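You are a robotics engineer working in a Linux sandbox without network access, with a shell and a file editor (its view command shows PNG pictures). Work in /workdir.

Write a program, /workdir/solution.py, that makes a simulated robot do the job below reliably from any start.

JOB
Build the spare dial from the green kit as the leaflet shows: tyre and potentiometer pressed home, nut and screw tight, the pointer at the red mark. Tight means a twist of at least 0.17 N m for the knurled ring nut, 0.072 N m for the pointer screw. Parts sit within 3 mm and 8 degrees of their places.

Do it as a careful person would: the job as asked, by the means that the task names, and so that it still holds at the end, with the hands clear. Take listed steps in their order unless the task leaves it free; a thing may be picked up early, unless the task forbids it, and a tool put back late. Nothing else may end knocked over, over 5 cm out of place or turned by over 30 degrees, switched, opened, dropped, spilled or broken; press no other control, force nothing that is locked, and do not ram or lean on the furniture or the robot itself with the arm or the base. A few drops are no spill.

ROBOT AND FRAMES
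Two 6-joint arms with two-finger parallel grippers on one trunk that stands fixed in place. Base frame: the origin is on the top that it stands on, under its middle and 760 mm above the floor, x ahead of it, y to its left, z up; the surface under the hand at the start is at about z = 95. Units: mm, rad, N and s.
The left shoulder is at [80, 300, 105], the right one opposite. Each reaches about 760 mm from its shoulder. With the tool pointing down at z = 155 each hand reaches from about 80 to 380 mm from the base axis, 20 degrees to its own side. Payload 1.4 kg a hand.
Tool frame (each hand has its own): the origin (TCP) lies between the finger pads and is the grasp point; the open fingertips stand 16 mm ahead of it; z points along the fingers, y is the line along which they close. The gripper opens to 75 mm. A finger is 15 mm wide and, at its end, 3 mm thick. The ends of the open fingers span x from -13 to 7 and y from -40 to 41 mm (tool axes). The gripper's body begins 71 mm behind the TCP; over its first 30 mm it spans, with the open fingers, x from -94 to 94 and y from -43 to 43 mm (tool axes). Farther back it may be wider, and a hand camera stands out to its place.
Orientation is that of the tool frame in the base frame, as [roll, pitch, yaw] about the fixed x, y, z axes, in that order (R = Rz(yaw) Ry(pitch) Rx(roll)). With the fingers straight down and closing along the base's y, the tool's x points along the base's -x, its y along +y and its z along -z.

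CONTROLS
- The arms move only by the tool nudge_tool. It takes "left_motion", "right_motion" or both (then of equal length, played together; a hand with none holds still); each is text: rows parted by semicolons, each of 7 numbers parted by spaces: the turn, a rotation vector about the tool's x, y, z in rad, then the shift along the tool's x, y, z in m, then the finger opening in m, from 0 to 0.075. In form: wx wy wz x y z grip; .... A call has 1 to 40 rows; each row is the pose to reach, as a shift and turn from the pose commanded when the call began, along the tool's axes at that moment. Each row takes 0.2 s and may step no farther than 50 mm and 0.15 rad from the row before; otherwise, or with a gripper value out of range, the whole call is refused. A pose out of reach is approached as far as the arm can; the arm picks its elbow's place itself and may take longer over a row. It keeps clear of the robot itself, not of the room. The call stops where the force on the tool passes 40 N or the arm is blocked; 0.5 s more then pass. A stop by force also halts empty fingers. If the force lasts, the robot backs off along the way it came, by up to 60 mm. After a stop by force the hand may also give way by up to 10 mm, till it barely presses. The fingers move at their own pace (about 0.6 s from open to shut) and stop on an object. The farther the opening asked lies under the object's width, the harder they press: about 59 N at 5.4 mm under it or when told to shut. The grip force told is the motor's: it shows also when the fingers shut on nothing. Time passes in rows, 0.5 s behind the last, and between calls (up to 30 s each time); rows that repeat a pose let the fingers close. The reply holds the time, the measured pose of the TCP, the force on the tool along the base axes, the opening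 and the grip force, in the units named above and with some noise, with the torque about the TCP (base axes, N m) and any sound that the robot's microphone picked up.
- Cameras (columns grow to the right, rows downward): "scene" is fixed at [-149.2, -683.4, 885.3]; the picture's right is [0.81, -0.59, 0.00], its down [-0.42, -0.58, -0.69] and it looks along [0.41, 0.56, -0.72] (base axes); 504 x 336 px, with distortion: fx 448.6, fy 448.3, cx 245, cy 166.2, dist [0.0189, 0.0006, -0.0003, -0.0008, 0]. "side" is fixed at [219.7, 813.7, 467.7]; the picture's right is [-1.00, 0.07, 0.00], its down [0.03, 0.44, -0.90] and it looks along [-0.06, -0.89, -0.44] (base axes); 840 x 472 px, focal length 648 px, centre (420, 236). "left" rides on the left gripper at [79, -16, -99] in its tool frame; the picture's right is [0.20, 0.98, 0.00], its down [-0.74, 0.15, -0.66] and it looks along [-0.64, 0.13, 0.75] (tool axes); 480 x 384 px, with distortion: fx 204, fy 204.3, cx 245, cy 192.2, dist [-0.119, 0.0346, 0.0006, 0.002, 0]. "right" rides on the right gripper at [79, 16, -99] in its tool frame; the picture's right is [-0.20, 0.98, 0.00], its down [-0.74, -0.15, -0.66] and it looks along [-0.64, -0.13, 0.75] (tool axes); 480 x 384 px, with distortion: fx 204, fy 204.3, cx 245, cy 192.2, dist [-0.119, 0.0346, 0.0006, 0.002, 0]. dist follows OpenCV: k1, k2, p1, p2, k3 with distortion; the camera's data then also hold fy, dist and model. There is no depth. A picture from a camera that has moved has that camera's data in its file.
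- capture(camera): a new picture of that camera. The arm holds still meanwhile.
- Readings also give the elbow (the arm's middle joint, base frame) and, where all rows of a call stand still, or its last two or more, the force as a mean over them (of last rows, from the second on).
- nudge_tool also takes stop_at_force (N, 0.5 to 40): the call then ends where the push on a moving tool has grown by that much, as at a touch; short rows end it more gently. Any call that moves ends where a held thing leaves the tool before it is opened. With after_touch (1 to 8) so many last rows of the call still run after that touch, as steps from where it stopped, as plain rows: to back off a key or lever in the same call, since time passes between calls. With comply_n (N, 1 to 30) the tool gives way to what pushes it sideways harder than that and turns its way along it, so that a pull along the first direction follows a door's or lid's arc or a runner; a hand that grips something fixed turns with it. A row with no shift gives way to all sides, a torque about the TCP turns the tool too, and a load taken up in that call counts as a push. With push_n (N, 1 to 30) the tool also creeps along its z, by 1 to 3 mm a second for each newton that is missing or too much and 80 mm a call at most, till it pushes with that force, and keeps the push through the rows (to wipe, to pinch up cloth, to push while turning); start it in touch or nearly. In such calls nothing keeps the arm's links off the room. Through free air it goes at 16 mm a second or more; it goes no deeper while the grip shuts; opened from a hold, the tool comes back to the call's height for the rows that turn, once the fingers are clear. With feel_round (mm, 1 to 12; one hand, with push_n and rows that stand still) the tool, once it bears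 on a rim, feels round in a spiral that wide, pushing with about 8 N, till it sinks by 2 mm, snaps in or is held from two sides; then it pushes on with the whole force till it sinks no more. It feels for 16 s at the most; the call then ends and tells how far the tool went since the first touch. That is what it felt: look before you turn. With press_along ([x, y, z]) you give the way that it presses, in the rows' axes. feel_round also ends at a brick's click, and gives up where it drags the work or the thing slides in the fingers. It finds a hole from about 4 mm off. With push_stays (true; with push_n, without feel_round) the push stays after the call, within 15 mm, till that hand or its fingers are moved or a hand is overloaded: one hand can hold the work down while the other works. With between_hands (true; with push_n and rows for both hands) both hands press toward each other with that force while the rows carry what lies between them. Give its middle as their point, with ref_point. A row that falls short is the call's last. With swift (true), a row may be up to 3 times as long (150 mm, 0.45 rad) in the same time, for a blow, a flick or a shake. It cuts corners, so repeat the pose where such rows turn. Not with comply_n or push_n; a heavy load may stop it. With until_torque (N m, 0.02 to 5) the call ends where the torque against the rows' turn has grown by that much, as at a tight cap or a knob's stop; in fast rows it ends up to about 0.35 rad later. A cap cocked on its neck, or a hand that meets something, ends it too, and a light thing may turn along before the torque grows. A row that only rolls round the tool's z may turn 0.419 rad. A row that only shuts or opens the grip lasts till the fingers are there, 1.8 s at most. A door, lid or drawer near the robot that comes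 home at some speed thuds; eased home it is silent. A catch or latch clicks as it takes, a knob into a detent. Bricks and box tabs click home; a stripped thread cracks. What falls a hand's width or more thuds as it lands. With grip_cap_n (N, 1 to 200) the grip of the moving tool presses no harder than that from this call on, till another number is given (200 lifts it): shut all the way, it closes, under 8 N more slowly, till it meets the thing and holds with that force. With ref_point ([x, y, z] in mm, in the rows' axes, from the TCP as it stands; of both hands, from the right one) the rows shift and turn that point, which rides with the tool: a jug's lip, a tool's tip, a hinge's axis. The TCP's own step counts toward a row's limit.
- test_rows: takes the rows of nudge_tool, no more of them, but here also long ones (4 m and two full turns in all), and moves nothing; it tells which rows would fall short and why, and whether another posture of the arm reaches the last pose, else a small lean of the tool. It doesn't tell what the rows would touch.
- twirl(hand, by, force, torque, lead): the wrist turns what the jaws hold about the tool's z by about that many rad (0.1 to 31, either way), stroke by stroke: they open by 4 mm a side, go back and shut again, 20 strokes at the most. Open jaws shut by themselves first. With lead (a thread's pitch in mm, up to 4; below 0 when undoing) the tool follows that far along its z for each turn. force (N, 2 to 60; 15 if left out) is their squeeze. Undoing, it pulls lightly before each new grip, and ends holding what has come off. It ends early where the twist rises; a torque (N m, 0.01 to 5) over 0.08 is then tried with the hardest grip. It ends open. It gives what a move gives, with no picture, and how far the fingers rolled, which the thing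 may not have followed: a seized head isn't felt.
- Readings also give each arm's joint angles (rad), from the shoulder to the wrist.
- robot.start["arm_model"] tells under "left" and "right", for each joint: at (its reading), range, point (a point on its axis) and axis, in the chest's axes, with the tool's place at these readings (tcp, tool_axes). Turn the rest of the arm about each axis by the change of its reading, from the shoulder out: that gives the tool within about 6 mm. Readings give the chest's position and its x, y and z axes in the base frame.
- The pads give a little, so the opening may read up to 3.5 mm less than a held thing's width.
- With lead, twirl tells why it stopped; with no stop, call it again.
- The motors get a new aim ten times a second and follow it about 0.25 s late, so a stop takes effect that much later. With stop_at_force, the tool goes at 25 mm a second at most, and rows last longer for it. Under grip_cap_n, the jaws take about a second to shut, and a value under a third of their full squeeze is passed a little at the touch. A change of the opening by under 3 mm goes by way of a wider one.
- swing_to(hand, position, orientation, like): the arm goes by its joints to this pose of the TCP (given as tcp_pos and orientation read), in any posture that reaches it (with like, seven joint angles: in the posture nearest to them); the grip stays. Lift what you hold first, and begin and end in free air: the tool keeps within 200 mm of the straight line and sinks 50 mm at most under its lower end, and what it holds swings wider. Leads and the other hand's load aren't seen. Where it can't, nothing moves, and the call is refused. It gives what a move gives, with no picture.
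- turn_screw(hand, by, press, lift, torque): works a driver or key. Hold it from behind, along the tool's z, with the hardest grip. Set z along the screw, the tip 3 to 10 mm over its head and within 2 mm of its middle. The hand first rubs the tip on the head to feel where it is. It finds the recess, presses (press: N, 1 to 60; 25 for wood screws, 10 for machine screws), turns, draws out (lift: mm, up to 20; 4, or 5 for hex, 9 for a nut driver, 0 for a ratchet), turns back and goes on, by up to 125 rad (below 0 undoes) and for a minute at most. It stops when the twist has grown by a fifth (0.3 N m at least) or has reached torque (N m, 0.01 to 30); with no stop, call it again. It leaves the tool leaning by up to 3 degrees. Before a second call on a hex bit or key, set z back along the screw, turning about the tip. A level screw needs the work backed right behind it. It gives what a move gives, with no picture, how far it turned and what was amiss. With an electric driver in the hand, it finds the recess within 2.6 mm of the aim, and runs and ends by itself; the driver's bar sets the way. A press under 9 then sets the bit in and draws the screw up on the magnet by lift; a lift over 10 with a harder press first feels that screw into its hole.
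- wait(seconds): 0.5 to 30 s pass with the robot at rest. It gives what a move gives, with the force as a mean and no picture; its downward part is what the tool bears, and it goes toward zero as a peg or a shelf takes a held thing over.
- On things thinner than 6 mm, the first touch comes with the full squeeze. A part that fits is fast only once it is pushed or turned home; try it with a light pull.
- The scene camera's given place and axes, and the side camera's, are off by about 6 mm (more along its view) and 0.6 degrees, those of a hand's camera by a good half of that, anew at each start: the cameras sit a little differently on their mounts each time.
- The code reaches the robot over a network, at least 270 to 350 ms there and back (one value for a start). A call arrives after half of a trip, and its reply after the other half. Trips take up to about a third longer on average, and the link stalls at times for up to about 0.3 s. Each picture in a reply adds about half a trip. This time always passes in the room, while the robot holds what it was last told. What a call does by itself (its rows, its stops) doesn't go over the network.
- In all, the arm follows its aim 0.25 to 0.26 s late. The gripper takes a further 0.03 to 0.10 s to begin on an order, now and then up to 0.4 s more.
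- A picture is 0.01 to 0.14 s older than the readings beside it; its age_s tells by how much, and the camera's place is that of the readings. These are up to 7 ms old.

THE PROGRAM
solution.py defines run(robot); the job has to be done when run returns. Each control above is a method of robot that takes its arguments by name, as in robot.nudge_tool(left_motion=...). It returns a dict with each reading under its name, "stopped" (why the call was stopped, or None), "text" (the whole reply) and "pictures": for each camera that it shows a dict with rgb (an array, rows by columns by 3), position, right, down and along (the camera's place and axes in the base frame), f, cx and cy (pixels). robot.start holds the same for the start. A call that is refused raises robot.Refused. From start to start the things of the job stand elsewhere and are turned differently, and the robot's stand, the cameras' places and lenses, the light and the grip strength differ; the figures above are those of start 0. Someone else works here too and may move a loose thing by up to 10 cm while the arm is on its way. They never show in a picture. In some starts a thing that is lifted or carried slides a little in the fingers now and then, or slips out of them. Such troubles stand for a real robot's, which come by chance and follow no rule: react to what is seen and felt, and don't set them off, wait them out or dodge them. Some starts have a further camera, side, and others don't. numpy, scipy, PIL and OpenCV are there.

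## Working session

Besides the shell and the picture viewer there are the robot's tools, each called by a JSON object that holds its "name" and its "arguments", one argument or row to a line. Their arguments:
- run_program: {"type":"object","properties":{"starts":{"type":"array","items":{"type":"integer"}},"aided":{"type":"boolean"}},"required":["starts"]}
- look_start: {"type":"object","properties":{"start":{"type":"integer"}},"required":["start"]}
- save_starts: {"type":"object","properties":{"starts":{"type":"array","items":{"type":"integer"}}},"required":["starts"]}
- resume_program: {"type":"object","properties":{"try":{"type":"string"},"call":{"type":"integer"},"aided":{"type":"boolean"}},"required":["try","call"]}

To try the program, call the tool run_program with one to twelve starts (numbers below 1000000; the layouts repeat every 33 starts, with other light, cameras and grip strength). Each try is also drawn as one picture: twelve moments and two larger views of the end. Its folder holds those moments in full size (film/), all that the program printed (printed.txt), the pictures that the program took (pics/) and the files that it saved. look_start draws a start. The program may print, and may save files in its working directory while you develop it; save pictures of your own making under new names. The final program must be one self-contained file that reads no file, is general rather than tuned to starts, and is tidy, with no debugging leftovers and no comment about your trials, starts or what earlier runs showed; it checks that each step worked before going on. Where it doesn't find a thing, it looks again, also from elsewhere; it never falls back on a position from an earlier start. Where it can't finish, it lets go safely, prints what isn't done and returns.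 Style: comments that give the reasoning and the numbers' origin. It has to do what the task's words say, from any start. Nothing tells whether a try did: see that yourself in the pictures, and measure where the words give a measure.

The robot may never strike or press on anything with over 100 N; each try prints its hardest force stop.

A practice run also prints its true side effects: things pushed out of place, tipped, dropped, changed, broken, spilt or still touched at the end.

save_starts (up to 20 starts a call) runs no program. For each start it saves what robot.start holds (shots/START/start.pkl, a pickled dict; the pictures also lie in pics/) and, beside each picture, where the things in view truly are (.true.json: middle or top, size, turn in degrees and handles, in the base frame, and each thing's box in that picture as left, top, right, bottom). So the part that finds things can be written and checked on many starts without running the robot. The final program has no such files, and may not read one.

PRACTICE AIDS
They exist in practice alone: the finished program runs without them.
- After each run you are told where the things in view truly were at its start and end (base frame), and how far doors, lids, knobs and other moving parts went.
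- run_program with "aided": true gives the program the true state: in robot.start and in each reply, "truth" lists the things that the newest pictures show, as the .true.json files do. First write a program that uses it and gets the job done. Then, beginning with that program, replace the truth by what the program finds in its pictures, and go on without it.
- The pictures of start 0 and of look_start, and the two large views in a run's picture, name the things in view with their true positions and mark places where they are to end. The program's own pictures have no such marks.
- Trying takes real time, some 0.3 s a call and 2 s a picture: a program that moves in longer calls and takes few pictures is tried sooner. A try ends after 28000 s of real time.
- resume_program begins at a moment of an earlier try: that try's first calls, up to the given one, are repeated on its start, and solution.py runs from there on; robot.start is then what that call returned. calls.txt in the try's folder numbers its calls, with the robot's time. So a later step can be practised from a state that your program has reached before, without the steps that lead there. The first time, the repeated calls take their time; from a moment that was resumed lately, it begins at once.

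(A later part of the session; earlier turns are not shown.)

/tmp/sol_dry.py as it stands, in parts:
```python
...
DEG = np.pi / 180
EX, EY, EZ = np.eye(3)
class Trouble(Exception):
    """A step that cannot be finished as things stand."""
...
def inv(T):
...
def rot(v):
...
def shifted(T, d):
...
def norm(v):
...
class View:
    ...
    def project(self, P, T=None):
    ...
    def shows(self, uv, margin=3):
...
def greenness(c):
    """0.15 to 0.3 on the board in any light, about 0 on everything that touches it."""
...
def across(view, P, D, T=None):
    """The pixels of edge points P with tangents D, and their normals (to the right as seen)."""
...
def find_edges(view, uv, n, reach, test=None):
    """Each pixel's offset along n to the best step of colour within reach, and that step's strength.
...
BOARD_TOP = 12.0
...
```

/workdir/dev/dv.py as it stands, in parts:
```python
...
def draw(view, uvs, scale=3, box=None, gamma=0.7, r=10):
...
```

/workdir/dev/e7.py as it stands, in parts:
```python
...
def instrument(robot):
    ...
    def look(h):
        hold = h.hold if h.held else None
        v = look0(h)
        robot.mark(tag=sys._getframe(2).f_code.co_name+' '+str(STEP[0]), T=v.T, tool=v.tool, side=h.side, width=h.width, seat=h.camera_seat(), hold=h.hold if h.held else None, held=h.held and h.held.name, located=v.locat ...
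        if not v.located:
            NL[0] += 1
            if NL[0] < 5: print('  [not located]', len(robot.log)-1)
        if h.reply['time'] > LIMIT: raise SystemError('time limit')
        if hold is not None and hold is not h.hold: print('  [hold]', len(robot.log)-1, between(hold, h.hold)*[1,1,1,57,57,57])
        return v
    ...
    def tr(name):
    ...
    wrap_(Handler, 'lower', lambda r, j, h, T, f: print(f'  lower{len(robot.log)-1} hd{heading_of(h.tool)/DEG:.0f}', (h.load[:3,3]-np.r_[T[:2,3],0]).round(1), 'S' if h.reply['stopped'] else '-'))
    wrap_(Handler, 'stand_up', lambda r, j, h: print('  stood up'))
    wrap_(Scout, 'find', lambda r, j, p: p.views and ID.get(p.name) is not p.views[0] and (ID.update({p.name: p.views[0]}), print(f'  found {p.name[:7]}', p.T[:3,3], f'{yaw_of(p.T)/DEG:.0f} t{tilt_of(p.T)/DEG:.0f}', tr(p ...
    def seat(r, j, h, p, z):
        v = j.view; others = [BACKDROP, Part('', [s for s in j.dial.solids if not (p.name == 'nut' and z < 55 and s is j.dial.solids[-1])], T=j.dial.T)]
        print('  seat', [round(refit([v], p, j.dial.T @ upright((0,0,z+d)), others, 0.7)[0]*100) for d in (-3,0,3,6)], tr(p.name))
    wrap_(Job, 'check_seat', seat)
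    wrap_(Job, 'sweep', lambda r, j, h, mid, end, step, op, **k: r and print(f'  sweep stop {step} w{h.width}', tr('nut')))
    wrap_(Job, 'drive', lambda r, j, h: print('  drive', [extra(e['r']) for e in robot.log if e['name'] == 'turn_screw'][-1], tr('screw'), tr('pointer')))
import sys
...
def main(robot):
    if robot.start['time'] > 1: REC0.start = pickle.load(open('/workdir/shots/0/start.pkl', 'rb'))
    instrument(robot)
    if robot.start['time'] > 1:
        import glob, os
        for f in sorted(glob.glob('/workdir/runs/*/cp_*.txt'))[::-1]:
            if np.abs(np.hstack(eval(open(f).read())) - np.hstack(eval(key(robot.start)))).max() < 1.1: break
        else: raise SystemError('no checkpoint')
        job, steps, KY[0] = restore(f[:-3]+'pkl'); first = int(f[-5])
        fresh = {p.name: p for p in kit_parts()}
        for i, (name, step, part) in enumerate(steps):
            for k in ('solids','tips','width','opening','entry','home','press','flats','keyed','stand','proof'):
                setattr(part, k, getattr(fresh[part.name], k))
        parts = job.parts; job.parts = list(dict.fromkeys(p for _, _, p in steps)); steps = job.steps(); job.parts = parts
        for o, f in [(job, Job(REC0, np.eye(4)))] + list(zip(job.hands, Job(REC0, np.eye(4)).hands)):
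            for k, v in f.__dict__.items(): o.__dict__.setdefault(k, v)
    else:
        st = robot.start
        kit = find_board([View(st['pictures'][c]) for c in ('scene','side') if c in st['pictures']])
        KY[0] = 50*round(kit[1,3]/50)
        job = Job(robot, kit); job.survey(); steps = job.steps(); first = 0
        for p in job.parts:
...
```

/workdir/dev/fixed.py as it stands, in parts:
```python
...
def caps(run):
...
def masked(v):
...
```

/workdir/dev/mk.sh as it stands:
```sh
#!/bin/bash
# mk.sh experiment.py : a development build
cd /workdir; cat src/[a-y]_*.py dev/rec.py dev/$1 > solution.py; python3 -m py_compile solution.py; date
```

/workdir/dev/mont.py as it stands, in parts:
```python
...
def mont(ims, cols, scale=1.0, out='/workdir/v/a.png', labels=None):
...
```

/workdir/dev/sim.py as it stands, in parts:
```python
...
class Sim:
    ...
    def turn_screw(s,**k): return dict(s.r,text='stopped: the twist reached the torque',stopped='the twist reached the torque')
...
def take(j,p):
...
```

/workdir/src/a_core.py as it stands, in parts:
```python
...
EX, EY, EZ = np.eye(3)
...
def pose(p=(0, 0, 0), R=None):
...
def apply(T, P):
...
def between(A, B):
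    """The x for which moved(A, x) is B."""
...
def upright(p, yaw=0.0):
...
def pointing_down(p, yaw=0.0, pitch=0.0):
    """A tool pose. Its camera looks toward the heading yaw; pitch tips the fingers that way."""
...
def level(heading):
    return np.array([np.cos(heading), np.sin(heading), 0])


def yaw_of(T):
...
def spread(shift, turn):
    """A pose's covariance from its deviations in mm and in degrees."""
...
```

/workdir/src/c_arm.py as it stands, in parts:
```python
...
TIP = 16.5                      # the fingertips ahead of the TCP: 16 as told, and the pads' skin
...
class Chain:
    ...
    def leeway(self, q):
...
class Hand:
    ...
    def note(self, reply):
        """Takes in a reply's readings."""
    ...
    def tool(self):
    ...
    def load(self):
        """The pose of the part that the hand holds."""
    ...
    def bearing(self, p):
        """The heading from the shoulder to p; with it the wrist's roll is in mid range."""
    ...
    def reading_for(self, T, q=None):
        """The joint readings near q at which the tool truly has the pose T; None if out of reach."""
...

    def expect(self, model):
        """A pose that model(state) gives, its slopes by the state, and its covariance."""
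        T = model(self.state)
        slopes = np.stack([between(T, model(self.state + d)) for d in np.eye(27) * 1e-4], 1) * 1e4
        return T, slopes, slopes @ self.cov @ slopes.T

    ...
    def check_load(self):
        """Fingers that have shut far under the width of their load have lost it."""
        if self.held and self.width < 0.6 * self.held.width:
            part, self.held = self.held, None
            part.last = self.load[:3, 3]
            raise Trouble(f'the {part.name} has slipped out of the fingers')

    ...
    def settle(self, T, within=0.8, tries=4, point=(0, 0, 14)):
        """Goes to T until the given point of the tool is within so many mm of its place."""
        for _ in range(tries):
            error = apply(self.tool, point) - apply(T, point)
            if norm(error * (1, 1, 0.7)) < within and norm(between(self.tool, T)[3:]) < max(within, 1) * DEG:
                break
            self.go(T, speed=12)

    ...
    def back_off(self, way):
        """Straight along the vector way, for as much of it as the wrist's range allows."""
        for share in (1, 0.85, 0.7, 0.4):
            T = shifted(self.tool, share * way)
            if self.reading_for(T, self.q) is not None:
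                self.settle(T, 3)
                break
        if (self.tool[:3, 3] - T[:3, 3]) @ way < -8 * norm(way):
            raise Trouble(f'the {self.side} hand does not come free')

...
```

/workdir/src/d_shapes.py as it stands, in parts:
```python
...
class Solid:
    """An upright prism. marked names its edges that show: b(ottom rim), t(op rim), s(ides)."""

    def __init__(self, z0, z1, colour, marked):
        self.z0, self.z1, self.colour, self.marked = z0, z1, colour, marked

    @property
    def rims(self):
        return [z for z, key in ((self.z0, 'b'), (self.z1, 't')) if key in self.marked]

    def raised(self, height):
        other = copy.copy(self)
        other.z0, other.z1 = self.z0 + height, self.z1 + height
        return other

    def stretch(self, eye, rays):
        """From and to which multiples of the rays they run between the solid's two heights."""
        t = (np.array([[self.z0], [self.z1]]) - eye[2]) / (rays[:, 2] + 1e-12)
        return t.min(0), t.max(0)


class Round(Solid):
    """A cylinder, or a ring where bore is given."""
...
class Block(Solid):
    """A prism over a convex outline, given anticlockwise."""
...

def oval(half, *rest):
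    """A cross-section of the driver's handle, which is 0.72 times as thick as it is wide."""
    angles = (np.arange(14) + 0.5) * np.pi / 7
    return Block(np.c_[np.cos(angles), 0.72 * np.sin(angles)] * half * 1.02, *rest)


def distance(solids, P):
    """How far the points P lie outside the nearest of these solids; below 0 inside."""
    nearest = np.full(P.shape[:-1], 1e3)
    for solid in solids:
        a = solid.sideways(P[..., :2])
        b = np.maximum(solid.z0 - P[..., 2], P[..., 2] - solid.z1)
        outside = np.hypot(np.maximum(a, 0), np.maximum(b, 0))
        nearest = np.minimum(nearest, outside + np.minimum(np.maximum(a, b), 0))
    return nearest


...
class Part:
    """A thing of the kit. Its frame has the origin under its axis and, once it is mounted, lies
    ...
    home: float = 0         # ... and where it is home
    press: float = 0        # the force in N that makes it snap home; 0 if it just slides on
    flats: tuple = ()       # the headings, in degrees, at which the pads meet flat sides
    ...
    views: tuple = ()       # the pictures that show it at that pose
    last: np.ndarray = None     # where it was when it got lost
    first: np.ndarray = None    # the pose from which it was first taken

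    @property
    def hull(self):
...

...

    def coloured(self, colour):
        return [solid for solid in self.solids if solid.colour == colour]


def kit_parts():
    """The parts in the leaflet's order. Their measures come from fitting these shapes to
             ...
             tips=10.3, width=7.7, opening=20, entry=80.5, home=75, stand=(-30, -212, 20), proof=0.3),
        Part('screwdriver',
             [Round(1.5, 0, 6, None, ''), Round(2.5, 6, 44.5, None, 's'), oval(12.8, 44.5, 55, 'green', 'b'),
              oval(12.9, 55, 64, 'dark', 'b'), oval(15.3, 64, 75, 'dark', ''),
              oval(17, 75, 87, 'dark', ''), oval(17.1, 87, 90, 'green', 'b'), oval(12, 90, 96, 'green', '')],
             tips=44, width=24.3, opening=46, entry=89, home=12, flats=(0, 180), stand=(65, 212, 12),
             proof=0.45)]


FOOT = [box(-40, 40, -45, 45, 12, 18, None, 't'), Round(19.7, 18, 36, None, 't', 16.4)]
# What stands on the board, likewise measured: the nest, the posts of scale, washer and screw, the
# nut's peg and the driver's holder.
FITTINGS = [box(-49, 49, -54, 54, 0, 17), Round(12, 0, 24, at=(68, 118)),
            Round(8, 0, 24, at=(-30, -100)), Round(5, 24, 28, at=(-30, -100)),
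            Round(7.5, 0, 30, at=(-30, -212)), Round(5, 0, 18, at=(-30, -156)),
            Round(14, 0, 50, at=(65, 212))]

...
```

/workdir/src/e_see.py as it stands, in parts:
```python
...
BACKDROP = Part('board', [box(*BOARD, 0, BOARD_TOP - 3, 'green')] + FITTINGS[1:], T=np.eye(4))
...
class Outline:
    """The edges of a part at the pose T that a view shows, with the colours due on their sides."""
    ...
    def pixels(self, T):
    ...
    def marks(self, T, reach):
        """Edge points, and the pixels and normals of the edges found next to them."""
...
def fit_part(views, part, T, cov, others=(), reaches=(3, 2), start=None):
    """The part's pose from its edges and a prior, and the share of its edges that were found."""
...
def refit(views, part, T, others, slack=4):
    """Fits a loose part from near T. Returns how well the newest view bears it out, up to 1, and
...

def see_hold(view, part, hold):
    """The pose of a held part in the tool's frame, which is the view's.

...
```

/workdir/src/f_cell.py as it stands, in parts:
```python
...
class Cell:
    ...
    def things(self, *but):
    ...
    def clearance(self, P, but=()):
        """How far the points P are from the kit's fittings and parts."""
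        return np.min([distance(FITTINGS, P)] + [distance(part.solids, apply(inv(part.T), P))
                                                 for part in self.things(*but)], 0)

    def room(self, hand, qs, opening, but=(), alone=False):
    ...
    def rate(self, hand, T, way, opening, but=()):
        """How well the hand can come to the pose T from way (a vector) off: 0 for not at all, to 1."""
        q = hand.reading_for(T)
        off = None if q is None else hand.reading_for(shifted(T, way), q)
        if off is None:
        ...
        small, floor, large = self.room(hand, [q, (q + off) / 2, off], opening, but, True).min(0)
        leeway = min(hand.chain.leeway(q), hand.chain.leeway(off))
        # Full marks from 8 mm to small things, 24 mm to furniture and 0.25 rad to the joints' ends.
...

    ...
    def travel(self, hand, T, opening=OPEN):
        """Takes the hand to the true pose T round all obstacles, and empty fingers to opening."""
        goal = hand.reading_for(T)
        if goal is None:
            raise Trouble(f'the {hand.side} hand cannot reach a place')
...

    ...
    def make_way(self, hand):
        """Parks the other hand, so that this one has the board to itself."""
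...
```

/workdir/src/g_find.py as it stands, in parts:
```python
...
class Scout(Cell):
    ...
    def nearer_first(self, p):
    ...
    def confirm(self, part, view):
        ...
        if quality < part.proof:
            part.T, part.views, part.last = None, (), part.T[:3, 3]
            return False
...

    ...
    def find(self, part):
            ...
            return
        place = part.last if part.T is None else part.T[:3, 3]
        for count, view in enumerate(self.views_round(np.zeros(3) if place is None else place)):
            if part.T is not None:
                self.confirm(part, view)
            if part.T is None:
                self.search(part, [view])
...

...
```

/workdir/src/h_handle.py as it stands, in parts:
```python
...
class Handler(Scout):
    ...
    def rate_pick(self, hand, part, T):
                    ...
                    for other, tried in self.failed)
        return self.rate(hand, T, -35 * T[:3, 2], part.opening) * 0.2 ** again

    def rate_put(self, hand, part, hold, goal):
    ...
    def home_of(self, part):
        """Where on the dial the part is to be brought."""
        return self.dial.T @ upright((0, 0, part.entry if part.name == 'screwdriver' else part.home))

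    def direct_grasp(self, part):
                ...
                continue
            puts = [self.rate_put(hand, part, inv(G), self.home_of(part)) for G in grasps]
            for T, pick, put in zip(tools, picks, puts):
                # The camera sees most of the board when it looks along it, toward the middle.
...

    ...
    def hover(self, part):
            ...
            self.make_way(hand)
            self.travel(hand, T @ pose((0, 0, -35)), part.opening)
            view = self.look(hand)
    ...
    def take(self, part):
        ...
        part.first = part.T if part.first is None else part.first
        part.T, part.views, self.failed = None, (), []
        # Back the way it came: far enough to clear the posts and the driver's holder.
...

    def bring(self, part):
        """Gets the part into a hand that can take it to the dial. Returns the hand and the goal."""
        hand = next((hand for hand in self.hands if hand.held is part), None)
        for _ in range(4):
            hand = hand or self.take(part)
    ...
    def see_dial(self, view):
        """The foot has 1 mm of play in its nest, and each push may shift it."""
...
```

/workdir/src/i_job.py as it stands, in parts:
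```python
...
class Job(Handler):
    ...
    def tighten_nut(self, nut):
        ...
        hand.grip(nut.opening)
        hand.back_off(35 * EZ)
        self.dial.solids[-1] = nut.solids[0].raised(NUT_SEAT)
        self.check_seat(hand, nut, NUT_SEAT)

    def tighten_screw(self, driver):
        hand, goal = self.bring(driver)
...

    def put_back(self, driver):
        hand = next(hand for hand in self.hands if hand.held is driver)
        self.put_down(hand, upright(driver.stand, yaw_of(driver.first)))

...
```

```bash
cd /workdir/dev && head -3 ../runs/013_start14/calls.txt; wc -l ../runs/013_start14/calls.txt; cat > t.py <<'E'
exec(open('fixed.py').read())
C=[]
for run in ('011_start14','011_start0','011_start5','011_start2','013_start14','007_start14','007_start16','007_start3','007_start31'):
    L,V=caps(run)
    for v in V:
        if not getattr(v,'located',1) or (run[:3]=='013' and v.i>66): continue
        v=masked(v); uv=v.project([(65,209,55),(65,209,100)]); e=v.T[:3,3]-(65,209,80)
        if v.shows(uv,20).all() and norm(e)<230: C.append(v)
print(len(C), sorted(round(np.arctan2(*(v.T[:2,3]-(65,209))[::-1])/DEG) for v in C))
t=np.arange(48)*2*np.pi/48
def rim(x,n=None):
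    cx,cy,z,a,b,yaw,n,sx,sy=x
    r=(np.abs(np.cos(t)/a)**n+np.abs(np.sin(t)/b)**n)**(-1/n)
    P=np.c_[r*np.cos(t),r*np.sin(t),0*t]@rot(EZ*yaw*DEG).T; P[:,2]=P[:,0]*sx/16+P[:,1]*sy/16
    P+=(cx,cy,z); D=np.roll(P,-1,0)-np.roll(P,1,0); return P,D/norm(D)[:,None]
def fit(x,test,name):
    x0=np.array(x,float); x=x0.copy()
    for reach in (5,4,3,3,2,2):
        M=[]
        P,D=rim(x)
        for v in C:
            out=np.cross(D,EZ); e=v.T[:3,3]-P; e/=norm(e)[:,None]
            uv,n=across(v,P,D); k=((out*e).sum(1)>0.15)&v.shows(uv)
            off,s=find_edges(v,uv,n,reach,test); k&=s>0
            M.append((v,k,uv+off[:,None]*n,n))
        f=lambda x:np.concatenate([((v.project(rim(x)[0])-uv)*n).sum(1)[k] for v,k,uv,n in M]+[(x-x0)/[3,3,5,3,3,20,1,1,1]])
        x=least_squares(f,x,loss='cauchy',f_scale=.4).x
    print(name,x,np.median(np.abs(f(x))),len(f(x))); return x
g=lambda s:(lambda a,b:s*(greenness(a)-greenness(b))>.04)
xs=[fit([65,209,97,17,16,0,2.8,0,0],g(1),'cap'),fit([65,209,67,13,13,0,2.2,0,0],g(-1),'dark'),fit([65,209,57,13,13,0,2.2,0,0],g(1),'collar'),
    fit([65,209,50,14,14,0,2,0,0],None,'holder')]
ims=[]
for v in C[::max(1,len(C)//8)][:8]:
    c=v.project((65,208.5,75)); R=int(55*204/norm(v.T[:3,3]-(65,209,80)))
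    ims.append(draw(v,[v.project(rim(x)[0]) for x in xs],160/R,(c[0]-R,c[1]-R,c[0]+R,c[1]+R),gamma=.55,r=12)[:320,:320])
mont(ims,4)
E
python3 t.py
```

```text
1 2.7 s nudge_tool
2 4.3 s nudge_tool
3 6.8 s nudge_tool
300 ../runs/013_start14/calls.txt
87 [-173, -173, -173, -173, -172, -172, -172, -172, -172, -172, -171, -170, -170, -170, -168, -165, -165, -165, -165, -165, -165, -164, -164, -162, -157, -156, -156, -156, -155, -155, -144, -142, -142, -142, -142, -134, -133, -133, -133, -133, -133, -133, -133, -133, -132, -132, -132, -132, -130, -130, -129, -128, -128, -128, -125, -125, -125, -124, 99, 101, 101, 101, 101, 101, 101, 102, 103, 103, 103, 104, 104, 104, 104, 148, 148, 148, 148, 155, 169, 170, 171, 174, 174, 174, 174, 175, 178]
cap [ 65.15 208.42  99.51  17.33  15.83  11.73   2.72   0.09  -0.09] 0.2573169436489476 1369
dark [ 65.26 208.44  67.52  13.19  11.97  11.8    2.7    0.3   -0.05] 0.17112771524238393 1259
collar [ 65.28 208.36  57.13  13.17  12.08  11.37   2.72   0.03  -0.09] 0.26322287691331203 1426
holder [ 64.94 208.49  46.27  14.81  12.76  -6.77   1.97  -3.35  -1.14] 0.35698092672582865 1557
```

View /workdir/v/a.png

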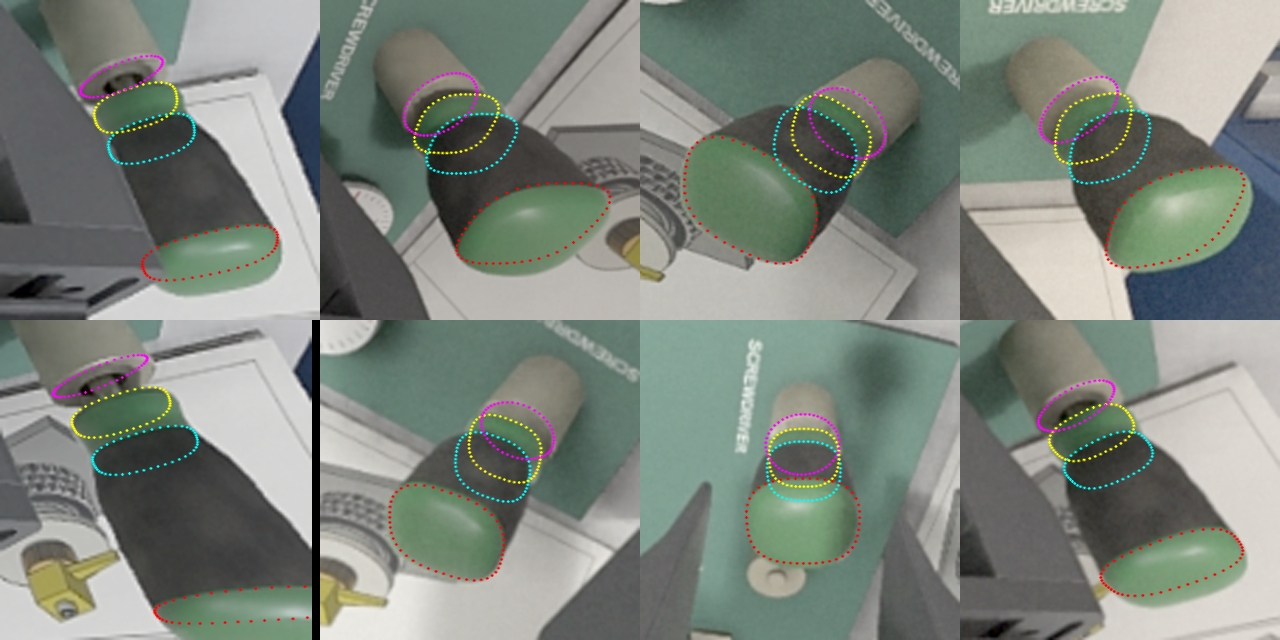

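```bash
cd /workdir && python3 - <<'E'
p='src/d_shapes.py'; s=open(p).read()
a=s.index("def oval("); b=s.index("def distance(")
s=s[:a]+'''def handle(half, *rest):
    """A cross-section of the driver's handle: a rounded square, turned as it stands in its holder."""
    way = level((np.arange(20) + 0.5) * np.pi / 10)
    radius = half * (np.abs(way[:, :2] / (1, 0.913)) ** 2.7).sum(1) ** (-1 / 2.7)
    return Block((way * radius[:, None] @ rot(EZ * 11.7 * DEG).T)[:, :2], *rest)


'''+s[b:]
a=s.index("        Part('screwdriver',"); b=s.index("FOOT = ")
s=s[:a]+'''        Part('screwdriver',
             [Round(2.6, 5, 12, 'dark', 'bs'), Round(3, 12, 45.1, None, 's'), Round(1, 0, 5, None, ''),
              handle(13.2, 45.1, 55.5, 'green', 'b'), handle(13.25, 55.5, 63, 'dark', 'b'),
              handle(15, 63, 74, 'dark', ''), handle(17.2, 74, 87.5, 'dark', ''),
              handle(17.35, 87.5, 91, 'green', 'b'), handle(12, 91, 96, 'green', '')],
             tips=42, width=28.3, opening=48, entry=89, home=12, flats=(11.7, 191.7),
             stand=(65.2, 208.4, 12), proof=0.45)]


'''+s[b:]
s=s.replace("Round(14, 0, 50, at=(65, 212))","Round(13, 0, 50, at=(65.2, 208.4))")
open(p,'w').write(s)
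p='src/a_core.py'; s=open(p).read()
s=s.replace("    return np.array([np.cos(heading), np.sin(heading), 0])","    return np.stack([np.cos(heading), np.sin(heading), 0 * heading], -1)")
open(p,'w').write(s)
E
cd dev; cat > t.py <<'E'
exec(open('fixed.py').read())
L,V=caps('013_start14'); V={v.i:v for v in V}
P=kit_parts()[-1]
for i in (61,63,66,100):
    v=masked(V[i]); q,T=refit([v],P,upright(P.stand),[BACKDROP],.7); print(i,q,T[:3,3],yaw_of(T)/DEG)
ims=[]
for i in (70,72,77,84,86,90):
    v=masked(V[i]); v.T=v.seat
    hold=pose((0,0,60.5),pointing_down(0,11.7*DEG)[:3,:3].T)
    middle=apply(hold,(0,0,78))
    pv=lambda ax:np.r_[np.cross(ax, hold[:3, 3] - middle), ax]
    cov=spread((1,.3,3),(.1,.1,3))+np.outer(pv(EY),pv(EY))*(4*DEG)**2+np.outer(pv(EX),pv(EX))*(2*DEG)**2
    T,sh=fit_part([v],P,hold,cov,(),(6,4,3,2,2))
    print(i,'%.2f'%sh,T[:3,3],apply(T,(0,0,74)),between(hold,T)[3:]/DEG)
    o=Outline(v,P,T); Pm,uv,n=o.marks(T,2); c=v.project(apply(T,(0,0,55)))
    ims.append(draw(v,[o.pixels(T)[0],uv],4,(c[0]-50,c[1]-45,c[0]+50,c[1]+65),gamma=.6,r=16))
mont(ims,3)
E
python3 t.py
```

```text
61 0.8153720672368397 [ 64.87 208.62  11.99] -0.38130692890802115
63 0.8078782797640089 [ 64.9  208.62  11.98] -0.5710943976780569
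66 0.8222575421044963 [ 64.8  208.55  11.98] 0.8472562677364323
100 0.6464070847635798 [ 64.12 208.18  11.95] 2.1250149853304925
70 0.85 [ 0.15 -2.87 60.37] [  0.28  -0.18 -13.59] [ 2.08 -0.08 -1.45]
72 0.72 [-2.88 -0.53 58.87] [ -0.22  -0.06 -15.08] [ 0.38 -2.05 -1.07]
77 0.83 [-3.   -0.46 58.83] [ -0.22  -0.09 -15.12] [ 0.31 -2.15 -1.44]
84 0.89 [-2.74 -0.   58.83] [ -0.19  -0.04 -15.13] [-0.   -1.97 -1.33]
86 0.86 [-2.56 -0.12 58.81] [ -0.19  -0.07 -15.15] [ 0.06 -1.84 -1.32]
90 0.88 [-2.89 -0.51 58.84] [ -0.25  -0.11 -15.12] [ 0.34 -2.04 -1.59]
```

View /workdir/v/a.png

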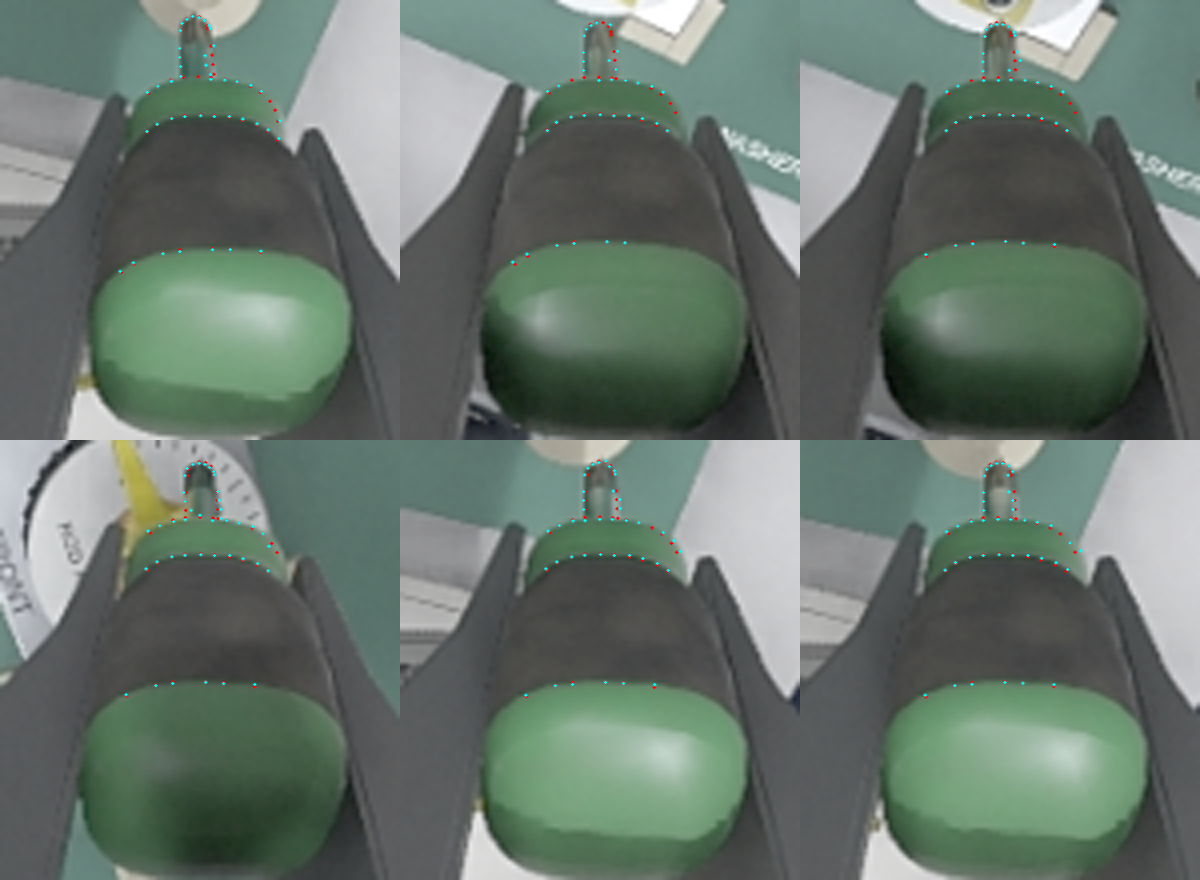

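```bash
cd /workdir && grep -n "\.last" src/*.py && python3 - <<'E'
def sub(p,*pairs):
    s=open(p).read()
    for a,b in zip(pairs[::2],pairs[1::2]):
        assert a in s,(p,a); s=s.replace(a,b)
    open(p,'w').write(s)
open('dev/ed.py','w').write('''def sub(p,*pairs):
    p='/workdir/'+p; s=open(p).read()
    for a,b in zip(pairs[::2],pairs[1::2]):
        assert a in s,(p,a); s=s.replace(a,b)
    open(p,'w').write(s)
def cut(p,a,b,new):
    p='/workdir/'+p; s=open(p).read(); i=s.index(a); j=s.index(b,i) if b else len(s)
    open(p,'w').write(s[:i]+new+s[j:])
''')
sub('src/d_shapes.py',
"    last: np.ndarray = None     # where it was when it got lost\n","    last: np.ndarray = None     # while it is lost: its pose before\n",
'''    def coloured(self, colour):''','''    @property
    def clear(self):
        """How far back from the grasp the fingers are well clear of it."""
        return max(35, self.hull[:, 2].max() - self.tips + 8)

    def lose(self):
        self.T, self.views, self.last = None, (), self.last if self.T is None else self.T

    def coloured(self, colour):''')
sub('src/c_arm.py',"part.last = self.load[:3, 3]","part.last = upright((*self.load[:2, 3], BOARD_TOP))")
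sub('src/g_find.py',"part.T, part.views, part.last = None, (), part.T[:3, 3]","part.lose()",
"place = part.last if part.T is None else part.T[:3, 3]","place = part.last if part.T is None else part.T",
"np.zeros(3) if place is None else place)","np.zeros(3) if place is None else place[:3, 3])")
sub('src/h_handle.py','''                if part.T is not None:
                    part.T, part.views, part.last = None, (), part.T[:3, 3]
''','''                part.lose()
''',
"part.T, part.views, self.failed = None, (), []","part.T, part.views, part.last, self.failed = None, (), None, []",
"self.travel(hand, T @ pose((0, 0, -35)), part.opening)","self.travel(hand, T @ pose((0, 0, -part.clear)), part.opening)",
"self.rate(hand, T, -35 * T[:3, 2], part.opening)","self.rate(hand, T, -part.clear * T[:3, 2], part.opening)",
"        hand.back_off(35 * EZ)\n","        hand.back_off(part.clear * EZ)\n",
"upright((0, 0, part.entry if part.name == 'screwdriver' else part.home))","upright((0, 0, part.home))",
'''            puts = [self.rate_put(hand, part, inv(G), self.home_of(part)) for G in grasps]
''','''            if part.name == 'screwdriver':      # only the nearer arm stays upright over the screw
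                puts = [hand is self.nearer_first(np.zeros(2))[0]] * len(grasps)
            else:
                puts = [self.rate_put(hand, part, inv(G), self.home_of(part)) for G in grasps]
''',
"        hand = next((hand for hand in self.hands if hand.held is part), None)\n","        hand = self.holder(part)\n",
'''    def bring(self, part):''','''    def holder(self, part):
        return next((hand for hand in self.hands if hand.held is part), None)

    def bring(self, part):''')
sub('src/f_cell.py','''        """How far the points P are from the kit's fittings and parts."""
        return np.min([distance(FITTINGS, P)] + [distance(part.solids, apply(inv(part.T), P))
                                                 for part in self.things(*but)], 0)
''','''        """How far the points P are from the kit's fittings and parts. A lost one may still be there."""
        places = [(part, part.last if part.T is None else part.T) for part in self.parts + [self.dial]]
        return np.min([distance(FITTINGS, P)] + [distance(part.solids, apply(inv(T), P))
                                                 for part, T in places if T is not None and part not in but], 0)
''')
exec(open('dev/ed.py').read())
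cut('src/e_see.py',"def see_hold(",None,'''def pivoting(hold, point, axis, degrees):
    """The covariance of a pose that may turn by so much about an axis through one of its points."""
    way = np.r_[np.cross(axis, hold[:3, 3] - apply(hold, point)), axis]
    return np.outer(way, way) * (degrees * DEG) ** 2


def see_hold(view, part, hold):
    """The pose of a held part in the tool's frame, which is the view's.

    A part slides down by its weight or pivots between the pads. The fit is good to 1 mm and so is
    the pose known from gripping, so only a clear change counts. Washer and screw show too little.
    The driver rocks on the bulge of its handle, and stands out far enough for a fit to 0.3 mm."""
    if part.name in ('washer', 'screw'):
        return hold
    driver = part.name == 'screwdriver'
    middle = (0, 0, 78) if driver else part.grasp_point
    cov = spread((0.15, 0.15, 3), 0.2) + pivoting(hold, middle, EY, 4)
    if driver:
        cov += spread((1, 0.3, 0), (0, 0, 3)) + pivoting(hold, middle, EX, 2)
    fits = [fit_part([view], part, hold, cov, (), (6, 4, 3, 2)[1 - driver:], shifted(hold, z * EZ))
            for z in (0, 4, 8)]
    T, share = max(fits, key=lambda fit: fit[1] + 0.08 * (fit is fits[0]))
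    slide, turn = (apply(T, middle) - apply(hold, middle))[2], norm(between(hold, T)[3:])
    if share < 0.45 or not driver and slide < 2.2 and turn < 3.5 * DEG:
        return hold
    return T if driver else shifted(T, -min(slide, 0) * EZ)
''')
cut('src/i_job.py',"    def tighten_screw(","    def put_back(",'''    def on_screw(self, hand, height):
        """The tool pose that has the bit over the screw, and the wrist's roll in mid range.

        The wrist's pitch is near its end there; if need be the tool leans outward a little."""
        for lean in range(7):
            T = pointing_down(0, hand.bearing(np.zeros(2)), lean * DEG)
            T = shifted(T, apply(self.dial.T, (0, 0, height)) - apply(T, hand.hold[:3, 3]))
            q = hand.reading_for(T)
            if q is not None and hand.chain.leeway(q) > 0.015:
                return T
        raise Trouble(f'the {hand.side} hand cannot reach the screw')

    def tighten_screw(self, driver):
        hand = self.holder(driver) or self.take(driver)
        self.make_way(hand)
        for _ in range(4):
            self.travel(hand, self.on_screw(hand, driver.entry + 10))
            for within in (1.0, 0.5):
                self.see_dial(self.look(hand))
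                hand.settle(self.on_screw(hand, driver.entry + 4), within, point=hand.hold[:3, 3])
            if self.drive(hand):
                return
        raise Trouble('the screw does not get tight')

    def drive(self, hand):
        reply = self.robot.turn_screw(hand=hand.side, by=60, press=10, lift=4, torque=0.13)
        hand.note(reply)
        hand.aim = hand.read
        hand.check_load()
        hand.back_off(max(hand.held.entry + 6 - hand.load[2, 3], 3) * EZ)
        self.look(hand)
        return reply['stopped'] and 'twist' in reply['stopped']

''')
sub('src/i_job.py',"        hand = next(hand for hand in self.hands if hand.held is driver)\n","        hand = self.holder(driver)\n")
sub('dev/e7.py',"""'true {np""" if 0 else "        fresh = {p.name: p for p in kit_parts()}\n","        fresh = {p.name: p for p in kit_parts()}\n        for p in job.parts:\n            if p.name == 'screwdriver' and p.T is not None: p.T = upright(fresh[p.name].stand)\n            if p.last is not None and p.last.shape == (3,): p.last = None\n",
"if hold is not None and hold is not h.hold: print","if hold is not None and norm(between(hold, h.hold)[:3]) > .7: print",
"[-1], tr('screw'), tr('pointer')))","[-1], f'tilt{np.arccos(-h.tool[2,2])/DEG:.0f} q{h.q[3:]} t{h.reply[\"time\"]:.0f}', tr('screw'), tr('pointer')))")
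E
dev/mk.sh e7.py; python3 dev/sim.py 0 2; cat runs/013_start14/cp_8.txt; sed -n 254,258p runs/013_start14/calls.txt
```

```text
src/c_arm.py:279:            part.last = self.load[:3, 3]
src/g_find.py:85:            part.T, part.views, part.last = None, (), part.T[:3, 3]
src/g_find.py:128:        place = part.last if part.T is None else part.T[:3, 3]
src/h_handle.py:146:                    part.T, part.views, part.last = None, (), part.T[:3, 3]
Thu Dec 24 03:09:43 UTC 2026
== 0 117 60 285s cpu10 tyr:l-44>-45 pot:l-57>0 sca:l-15>-15 was:l30>-45 nut:l36>-105 poi:l-13>-90 scr:r45>165 scr:l12>12@65,208
== 2 126 66 293s cpu16 tyr:l-29>15 pot:l-14>90 sca:l-15>-15 was:l30>15 nut:l50>15 poi:r125/25>-180@55,-170 poi:l90>90 scr:l45>15 scr:l15/20>12@65,208
[430.4, [200.7, 465.3, 149.7], [265.7, 44.1, 140.0]]254 427.8 s nudge_tool
255 429.0 s nudge_tool
256 430.4 s nudge_tool
257 430.8 s capture
258 438.7 s nudge_tool
```

```bash
cd /workdir && python3 - <<'E'
exec(open('dev/ed.py').read())
sub('src/c_arm.py','''    def expect(self, model):''','''    def eased(self, T):
        """T, leaning outward about the load or the fingertips if the wrist's pitch would end."""
        tip = apply(T, self.hold[:3, 3] if self.held else TIP * EZ)
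        axis = np.cross(level(self.bearing(tip)), EZ)
        for lean in (0, 1, 2, 3.5, 5, 7, 10):
            R = rot(axis * lean * DEG)
            other = pose(tip - R @ tip, R) @ T
            q = self.reading_for(other)
            if q is not None and self.chain.leeway(q) > 0.015:
                return other
        return T

    def expect(self, model):''',
'''        for _ in range(tries):
            error = apply(self.tool, point)''','''        T = self.eased(T)
        for _ in range(tries):
            error = apply(self.tool, point)''',
'''        """Straight along the vector way, for as much of it as the wrist's range allows."""
        for share in (1, 0.85, 0.7, 0.4):
            T = shifted(self.tool, share * way)
''','''        """Straight along the vector way, for as much of it as the arm's range allows."""
        for share in (1, 0.85, 0.7, 0.4):
            T = self.eased(shifted(self.tool, share * way))
''')
sub('src/f_cell.py',"off = None if q is None else hand.reading_for(shifted(T, way), q)","off = None if q is None else hand.reading_for(hand.eased(shifted(T, way)), q)",
"leeway = min(hand.chain.leeway(q), hand.chain.leeway(off))","leeway = min(hand.chain.leeway(q), hand.chain.leeway(off) + 0.05)",
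"goal = hand.reading_for(T)\n","goal = hand.reading_for(hand.eased(T))\n")
cut('src/i_job.py',"    def on_screw(","    def tighten_screw(",'''    def on_screw(self, hand, height):
        """The tool pose that has the bit over the screw, and the wrist's roll in mid range."""
        T = pointing_down(0, hand.bearing(np.zeros(2)))
        return shifted(T, apply(self.dial.T, (0, 0, height)) - apply(T, hand.hold[:3, 3]))

''')
E
dev/mk.sh e7.py; python3 dev/sim.py 0 2
```

```text
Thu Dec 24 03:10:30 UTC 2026
== 0 117 60 282s cpu11 tyr:l-44>-45 pot:l-57>0 sca:l-15>-15 was:l30>-45 nut:l36>-45 poi:l-13>-90 scr:r45>165 scr:l12>12@65,208
== 2 126 66 292s cpu16 tyr:l-29>15 pot:l-14>90 sca:l-15>-15 was:l30>15 nut:l50>15 poi:r125/25>-180@55,-170 poi:l90>90 scr:l45>15 scr:l12>12@65,208
```

{"name": "resume_program", "arguments": {
  "try": "013_start14",
  "call": 256,
  "aided": true
}}

```text
start 14: the program ran to its end; ended at 430 s after 0 calls; force stops 0; side effects: none; picture: runs/014_start14/film.png
truly, at the start (base frame, mm): scale disc middle [333.0, 168.0, 26.0], turned -90.0 degrees; dial washer middle [235.0, -50.0, 25.0], turned -90.0 degrees; spare pointer knob middle [348.0, -90.0, 20.0], turned 57.0 degrees; small tyre middle [220.0, 175.0, 21.0], turned -69.0 degrees; spare potentiometer middle [263.0, 330.0, 30.0], turned -12.0 degrees; knurled ring nut middle [215.0, -130.0, 17.0], turned -99.0 degrees; black battery lead middle [402.0, -427.0, 135.0]; loose-ended white wire middle [404.0, -474.0, 120.0]; thin red wire middle [422.0, -479.0, 118.0]; blue controller board middle [469.0, -445.0, 144.0], turned 35.0 degrees; red motor switch middle [288.0, -410.0, 118.0], turned to 12.0 degrees (shut -12.0, open 12.0); grey usb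 plug middle [476.0, -394.0, 117.0], turned 63.0 degrees; black switch box middle [288.0, -410.0, 105.0], turned -90.0 degrees; green stubby screwdriver middle [330.0, 262.0, 60.0], turned 96.0 degrees; short white wire middle [445.0, -498.0, 125.0]; yellow lamp wire middle [494.0, -418.0, 135.0]
truly, at the end (base frame, mm): scale disc middle [264.0, 50.0, 50.0], turned -91.0 degrees; dial washer middle [265.0, 50.0, 53.0], turned -51.0 degrees; spare pointer knob middle [265.0, 62.0, 73.0], turned -91.0 degrees; small tyre middle [265.0, 50.0, 27.0], turned -85.0 degrees; spare potentiometer middle [268.0, 50.0, 48.0], turned -91.0 degrees; knurled ring nut middle [265.0, 50.0, 59.0], turned 85.0 degrees; pointer screw middle [265.0, 50.0, 82.0], turned 165.0 degrees; dial foot middle [265.0, 50.0, 24.0], turned -90.0 degrees; dial kit board middle [285.0, 50.0, 24.0], turned -90.0 degrees; green stubby screwdriver middle [330.0, 262.0, 60.0], turned 96.0 degrees; dial leaflet middle [511.0, 133.0, 133.0], turned -93.0 degrees; red battery lead middle [343.0, -250.0, 120.0]; sponge middle [520.0, 580.0, 216.0]; grey usb cable middle [490.0, -211.0, 41.0]; red crocodile clip middle [409.0, -278.0, 203.0], turned -85.0 degrees; lead battery middle [443.0, -281.0, 149.0], turned -85.0 degrees
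truly, parts that move: red motor switch turns from -12 (shut) to 12 (open) degrees: 12 at the start, 12 to 12 on the way, 12 at the end; yellow pointer turns from 0 (shut) to 140 (open) degrees: 97 at the start, 97 to 97 on the way, 97 at the end
Traceback (most recent call last):
  File "solution.py", line 1950, in run
    try: main(REC)
         ~~~~^^^^^
  File "solution.py", line 2018, in main
    else: raise SystemError('no checkpoint')
          ^^^^^^^^^^^^^^^^^^^^^^^^^^^^^^^^^^
SystemError: no checkpoint
real 0 cpu 0
```

```bash
cd /workdir && python3 - <<'E'
import pickle,numpy as np
L=pickle.load(open(f'runs/014_start14/log.pkl','rb')); r=L[0]['r']; print([r[k] for k in ('time', 'left_tcp_pos', 'right_tcp_pos')])
for run in ('011_start14','013_start14','011_start0','011_start5','011_start2','010_start8'):
    L=pickle.load(open(f'runs/{run}/log.pkl','rb')); last={}
    for i,e in enumerate(L):
        t=e['r'].get('truth')
        if t:
            t=t['things'] if isinstance(t,dict) else t
            for x in t:
                if x['name'] in('dial leaflet','dial kit board','red battery lead','grey usb cable'):
                    k=x['centre']
                    if x['name'] not in last or np.abs(np.array(k)-last[x['name']]).max()>1.5: print(run,i,e.get('fn'),e.get('side'),x['name'],k,x.get('yaw')); last[x['name']]=k
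E
```

```text
[430.3, [200.2, 465.4, 149.9], [265.2, 45.3, 140.7]]
011_start14 2 survey right red battery lead [343.0, -250.0, 120.0] None
011_start14 4 look_from right dial kit board [285.0, 50.0, 24.0] -90.0
011_start14 4 look_from right grey usb cable [490.0, -211.0, 41.0] None
011_start14 73 hover left dial leaflet [511.0, 133.0, 133.0] -93.0
013_start14 0 None None dial kit board [285.0, 50.0, 24.0] -90.0
013_start14 1 hover left red battery lead [343.0, -250.0, 120.0] None
013_start14 1 hover left grey usb cable [490.0, -211.0, 41.0] None
013_start14 47 align right dial leaflet [511.0, 133.0, 133.0] -93.0
011_start0 2 survey right red battery lead [343.0, -250.0, 120.0] None
011_start0 4 look_from right dial kit board [285.0, 50.0, 24.0] -90.0
011_start0 4 look_from right grey usb cable [490.0, -211.0, 41.0] None
011_start0 68 hover left dial leaflet [506.0, 121.0, 133.0] -91.0
011_start5 2 survey right red battery lead [343.0, -250.0, 120.0] None
011_start5 4 look_from right dial kit board [285.0, 50.0, 24.0] -90.0
011_start5 4 look_from right grey usb cable [490.0, -211.0, 41.0] None
011_start5 6 look_from right dial leaflet [500.0, 110.0, 133.0] -90.0
011_start2 3 park right dial kit board [285.0, 350.0, 24.0] -90.0
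011_start2 4 look_from left red battery lead [343.0, 50.0, 120.0] None
011_start2 6 look_from left dial leaflet [510.0, 412.0, 133.0] -90.0
011_start2 111 hover left grey usb cable [490.0, 89.0, 41.0] None
010_start8 2 survey right red battery lead [343.0, -250.0, 120.0] None
010_start8 4 look_from right dial kit board [285.0, 50.0, 24.0] -90.0
010_start8 4 look_from right grey usb cable [490.0, -211.0, 41.0] None
010_start8 80 hover left dial leaflet [500.0, 110.0, 133.0] -90.0
```

```bash
cd /workdir && python3 - <<'E'
import pickle,numpy as np,glob,json
for s in range(33):
    for f in glob.glob(f'shots/{s}/pics/*.true.json'):
        for t in json.load(open(f))['things']:
            if t['name']=='dial leaflet': print(s,t['centre'],t['yaw'],t['size'],t['tilt'],end=' | ')
print()
for f in sorted(glob.glob('runs/*/log.pkl')):
    L=pickle.load(open(f,'rb')); last=None; out=''
    for i,e in enumerate(L):
        t=e['r'].get('truth')
        if t:
            t=t['things'] if isinstance(t,dict) else t
            for x in t:
                if x['name']=='dial leaflet' and (last is None or np.abs(np.array(x['centre'])-last).max()>1.5): last=x['centre']; out+=f" {i}:{last[:2]}{x['yaw']}"
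    print(f[5:-8],out, 'left0',L[0]['r']['left_tcp_pos'])
E
```

```text
003_start0  left0 [401.2, 296.8, 151.7]
004_start0  left0 [359.5, 296.6, 139.6]
005_start10  31:[500.0, 110.0]-90.0 left0 [397.4, 297.6, 123.6]
005_start13  31:[513.0, 137.0]-92.0 left0 [397.4, 297.0, 125.1]
005_start14  31:[511.0, 133.0]-93.0 left0 [397.5, 296.7, 128.7]
005_start5  31:[500.0, 110.0]-90.0 left0 [398.0, 297.2, 122.2]
005_start6  33:[511.0, 108.0]-92.0 left0 [398.6, 296.3, 117.1]
005_start8  31:[500.0, 110.0]-90.0 left0 [396.5, 296.8, 122.0]
006_start10  left0 [397.4, 297.6, 123.6]
006_start5  left0 [398.0, 297.2, 122.2]
007_start14  3:[511.0, 133.0]-93.0 left0 [397.5, 296.7, 128.7]
007_start16  3:[505.0, 117.0]-89.0 left0 [397.7, 296.6, 124.2]
007_start3  3:[503.0, 126.0]-90.0 left0 [397.9, 297.0, 121.6]
007_start31  3:[500.0, 110.0]-90.0 left0 [395.1, 296.7, 122.2]
008_start14  left0 [267.6, 53.4, 100.0]
009_start14  left0 [267.7, 53.7, 100.0]
010_start0  64:[506.0, 121.0]-91.0 left0 [398.1, 297.0, 109.6]
010_start14  70:[511.0, 133.0]-93.0 left0 [397.5, 296.7, 128.7]
010_start27  6:[500.0, 110.0]-90.0 left0 [397.2, 297.2, 126.6]
010_start8  80:[500.0, 110.0]-90.0 left0 [396.5, 296.8, 122.0]
011_start0  68:[506.0, 121.0]-91.0 left0 [398.1, 297.0, 109.6]
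011_start14  73:[511.0, 133.0]-93.0 left0 [397.5, 296.7, 128.7]
011_start2  6:[510.0, 412.0]-90.0 left0 [189.0, 625.8, 108.9]
011_start5  6:[500.0, 110.0]-90.0 left0 [398.0, 297.2, 122.2]
012_start14  left0 [265.7, 50.4, 105.7]
013_start14  47:[511.0, 133.0]-93.0 left0 [265.7, 50.4, 105.7]
014_start14  0:[511.0, 133.0]-93.0 left0 [200.2, 465.4, 149.9]
```

```bash
cd /workdir && sed -i 's/.max() < 1.1: break/.max() < 2.5: break/' dev/e7.py && dev/mk.sh e7.py
```

```text
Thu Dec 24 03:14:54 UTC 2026
```

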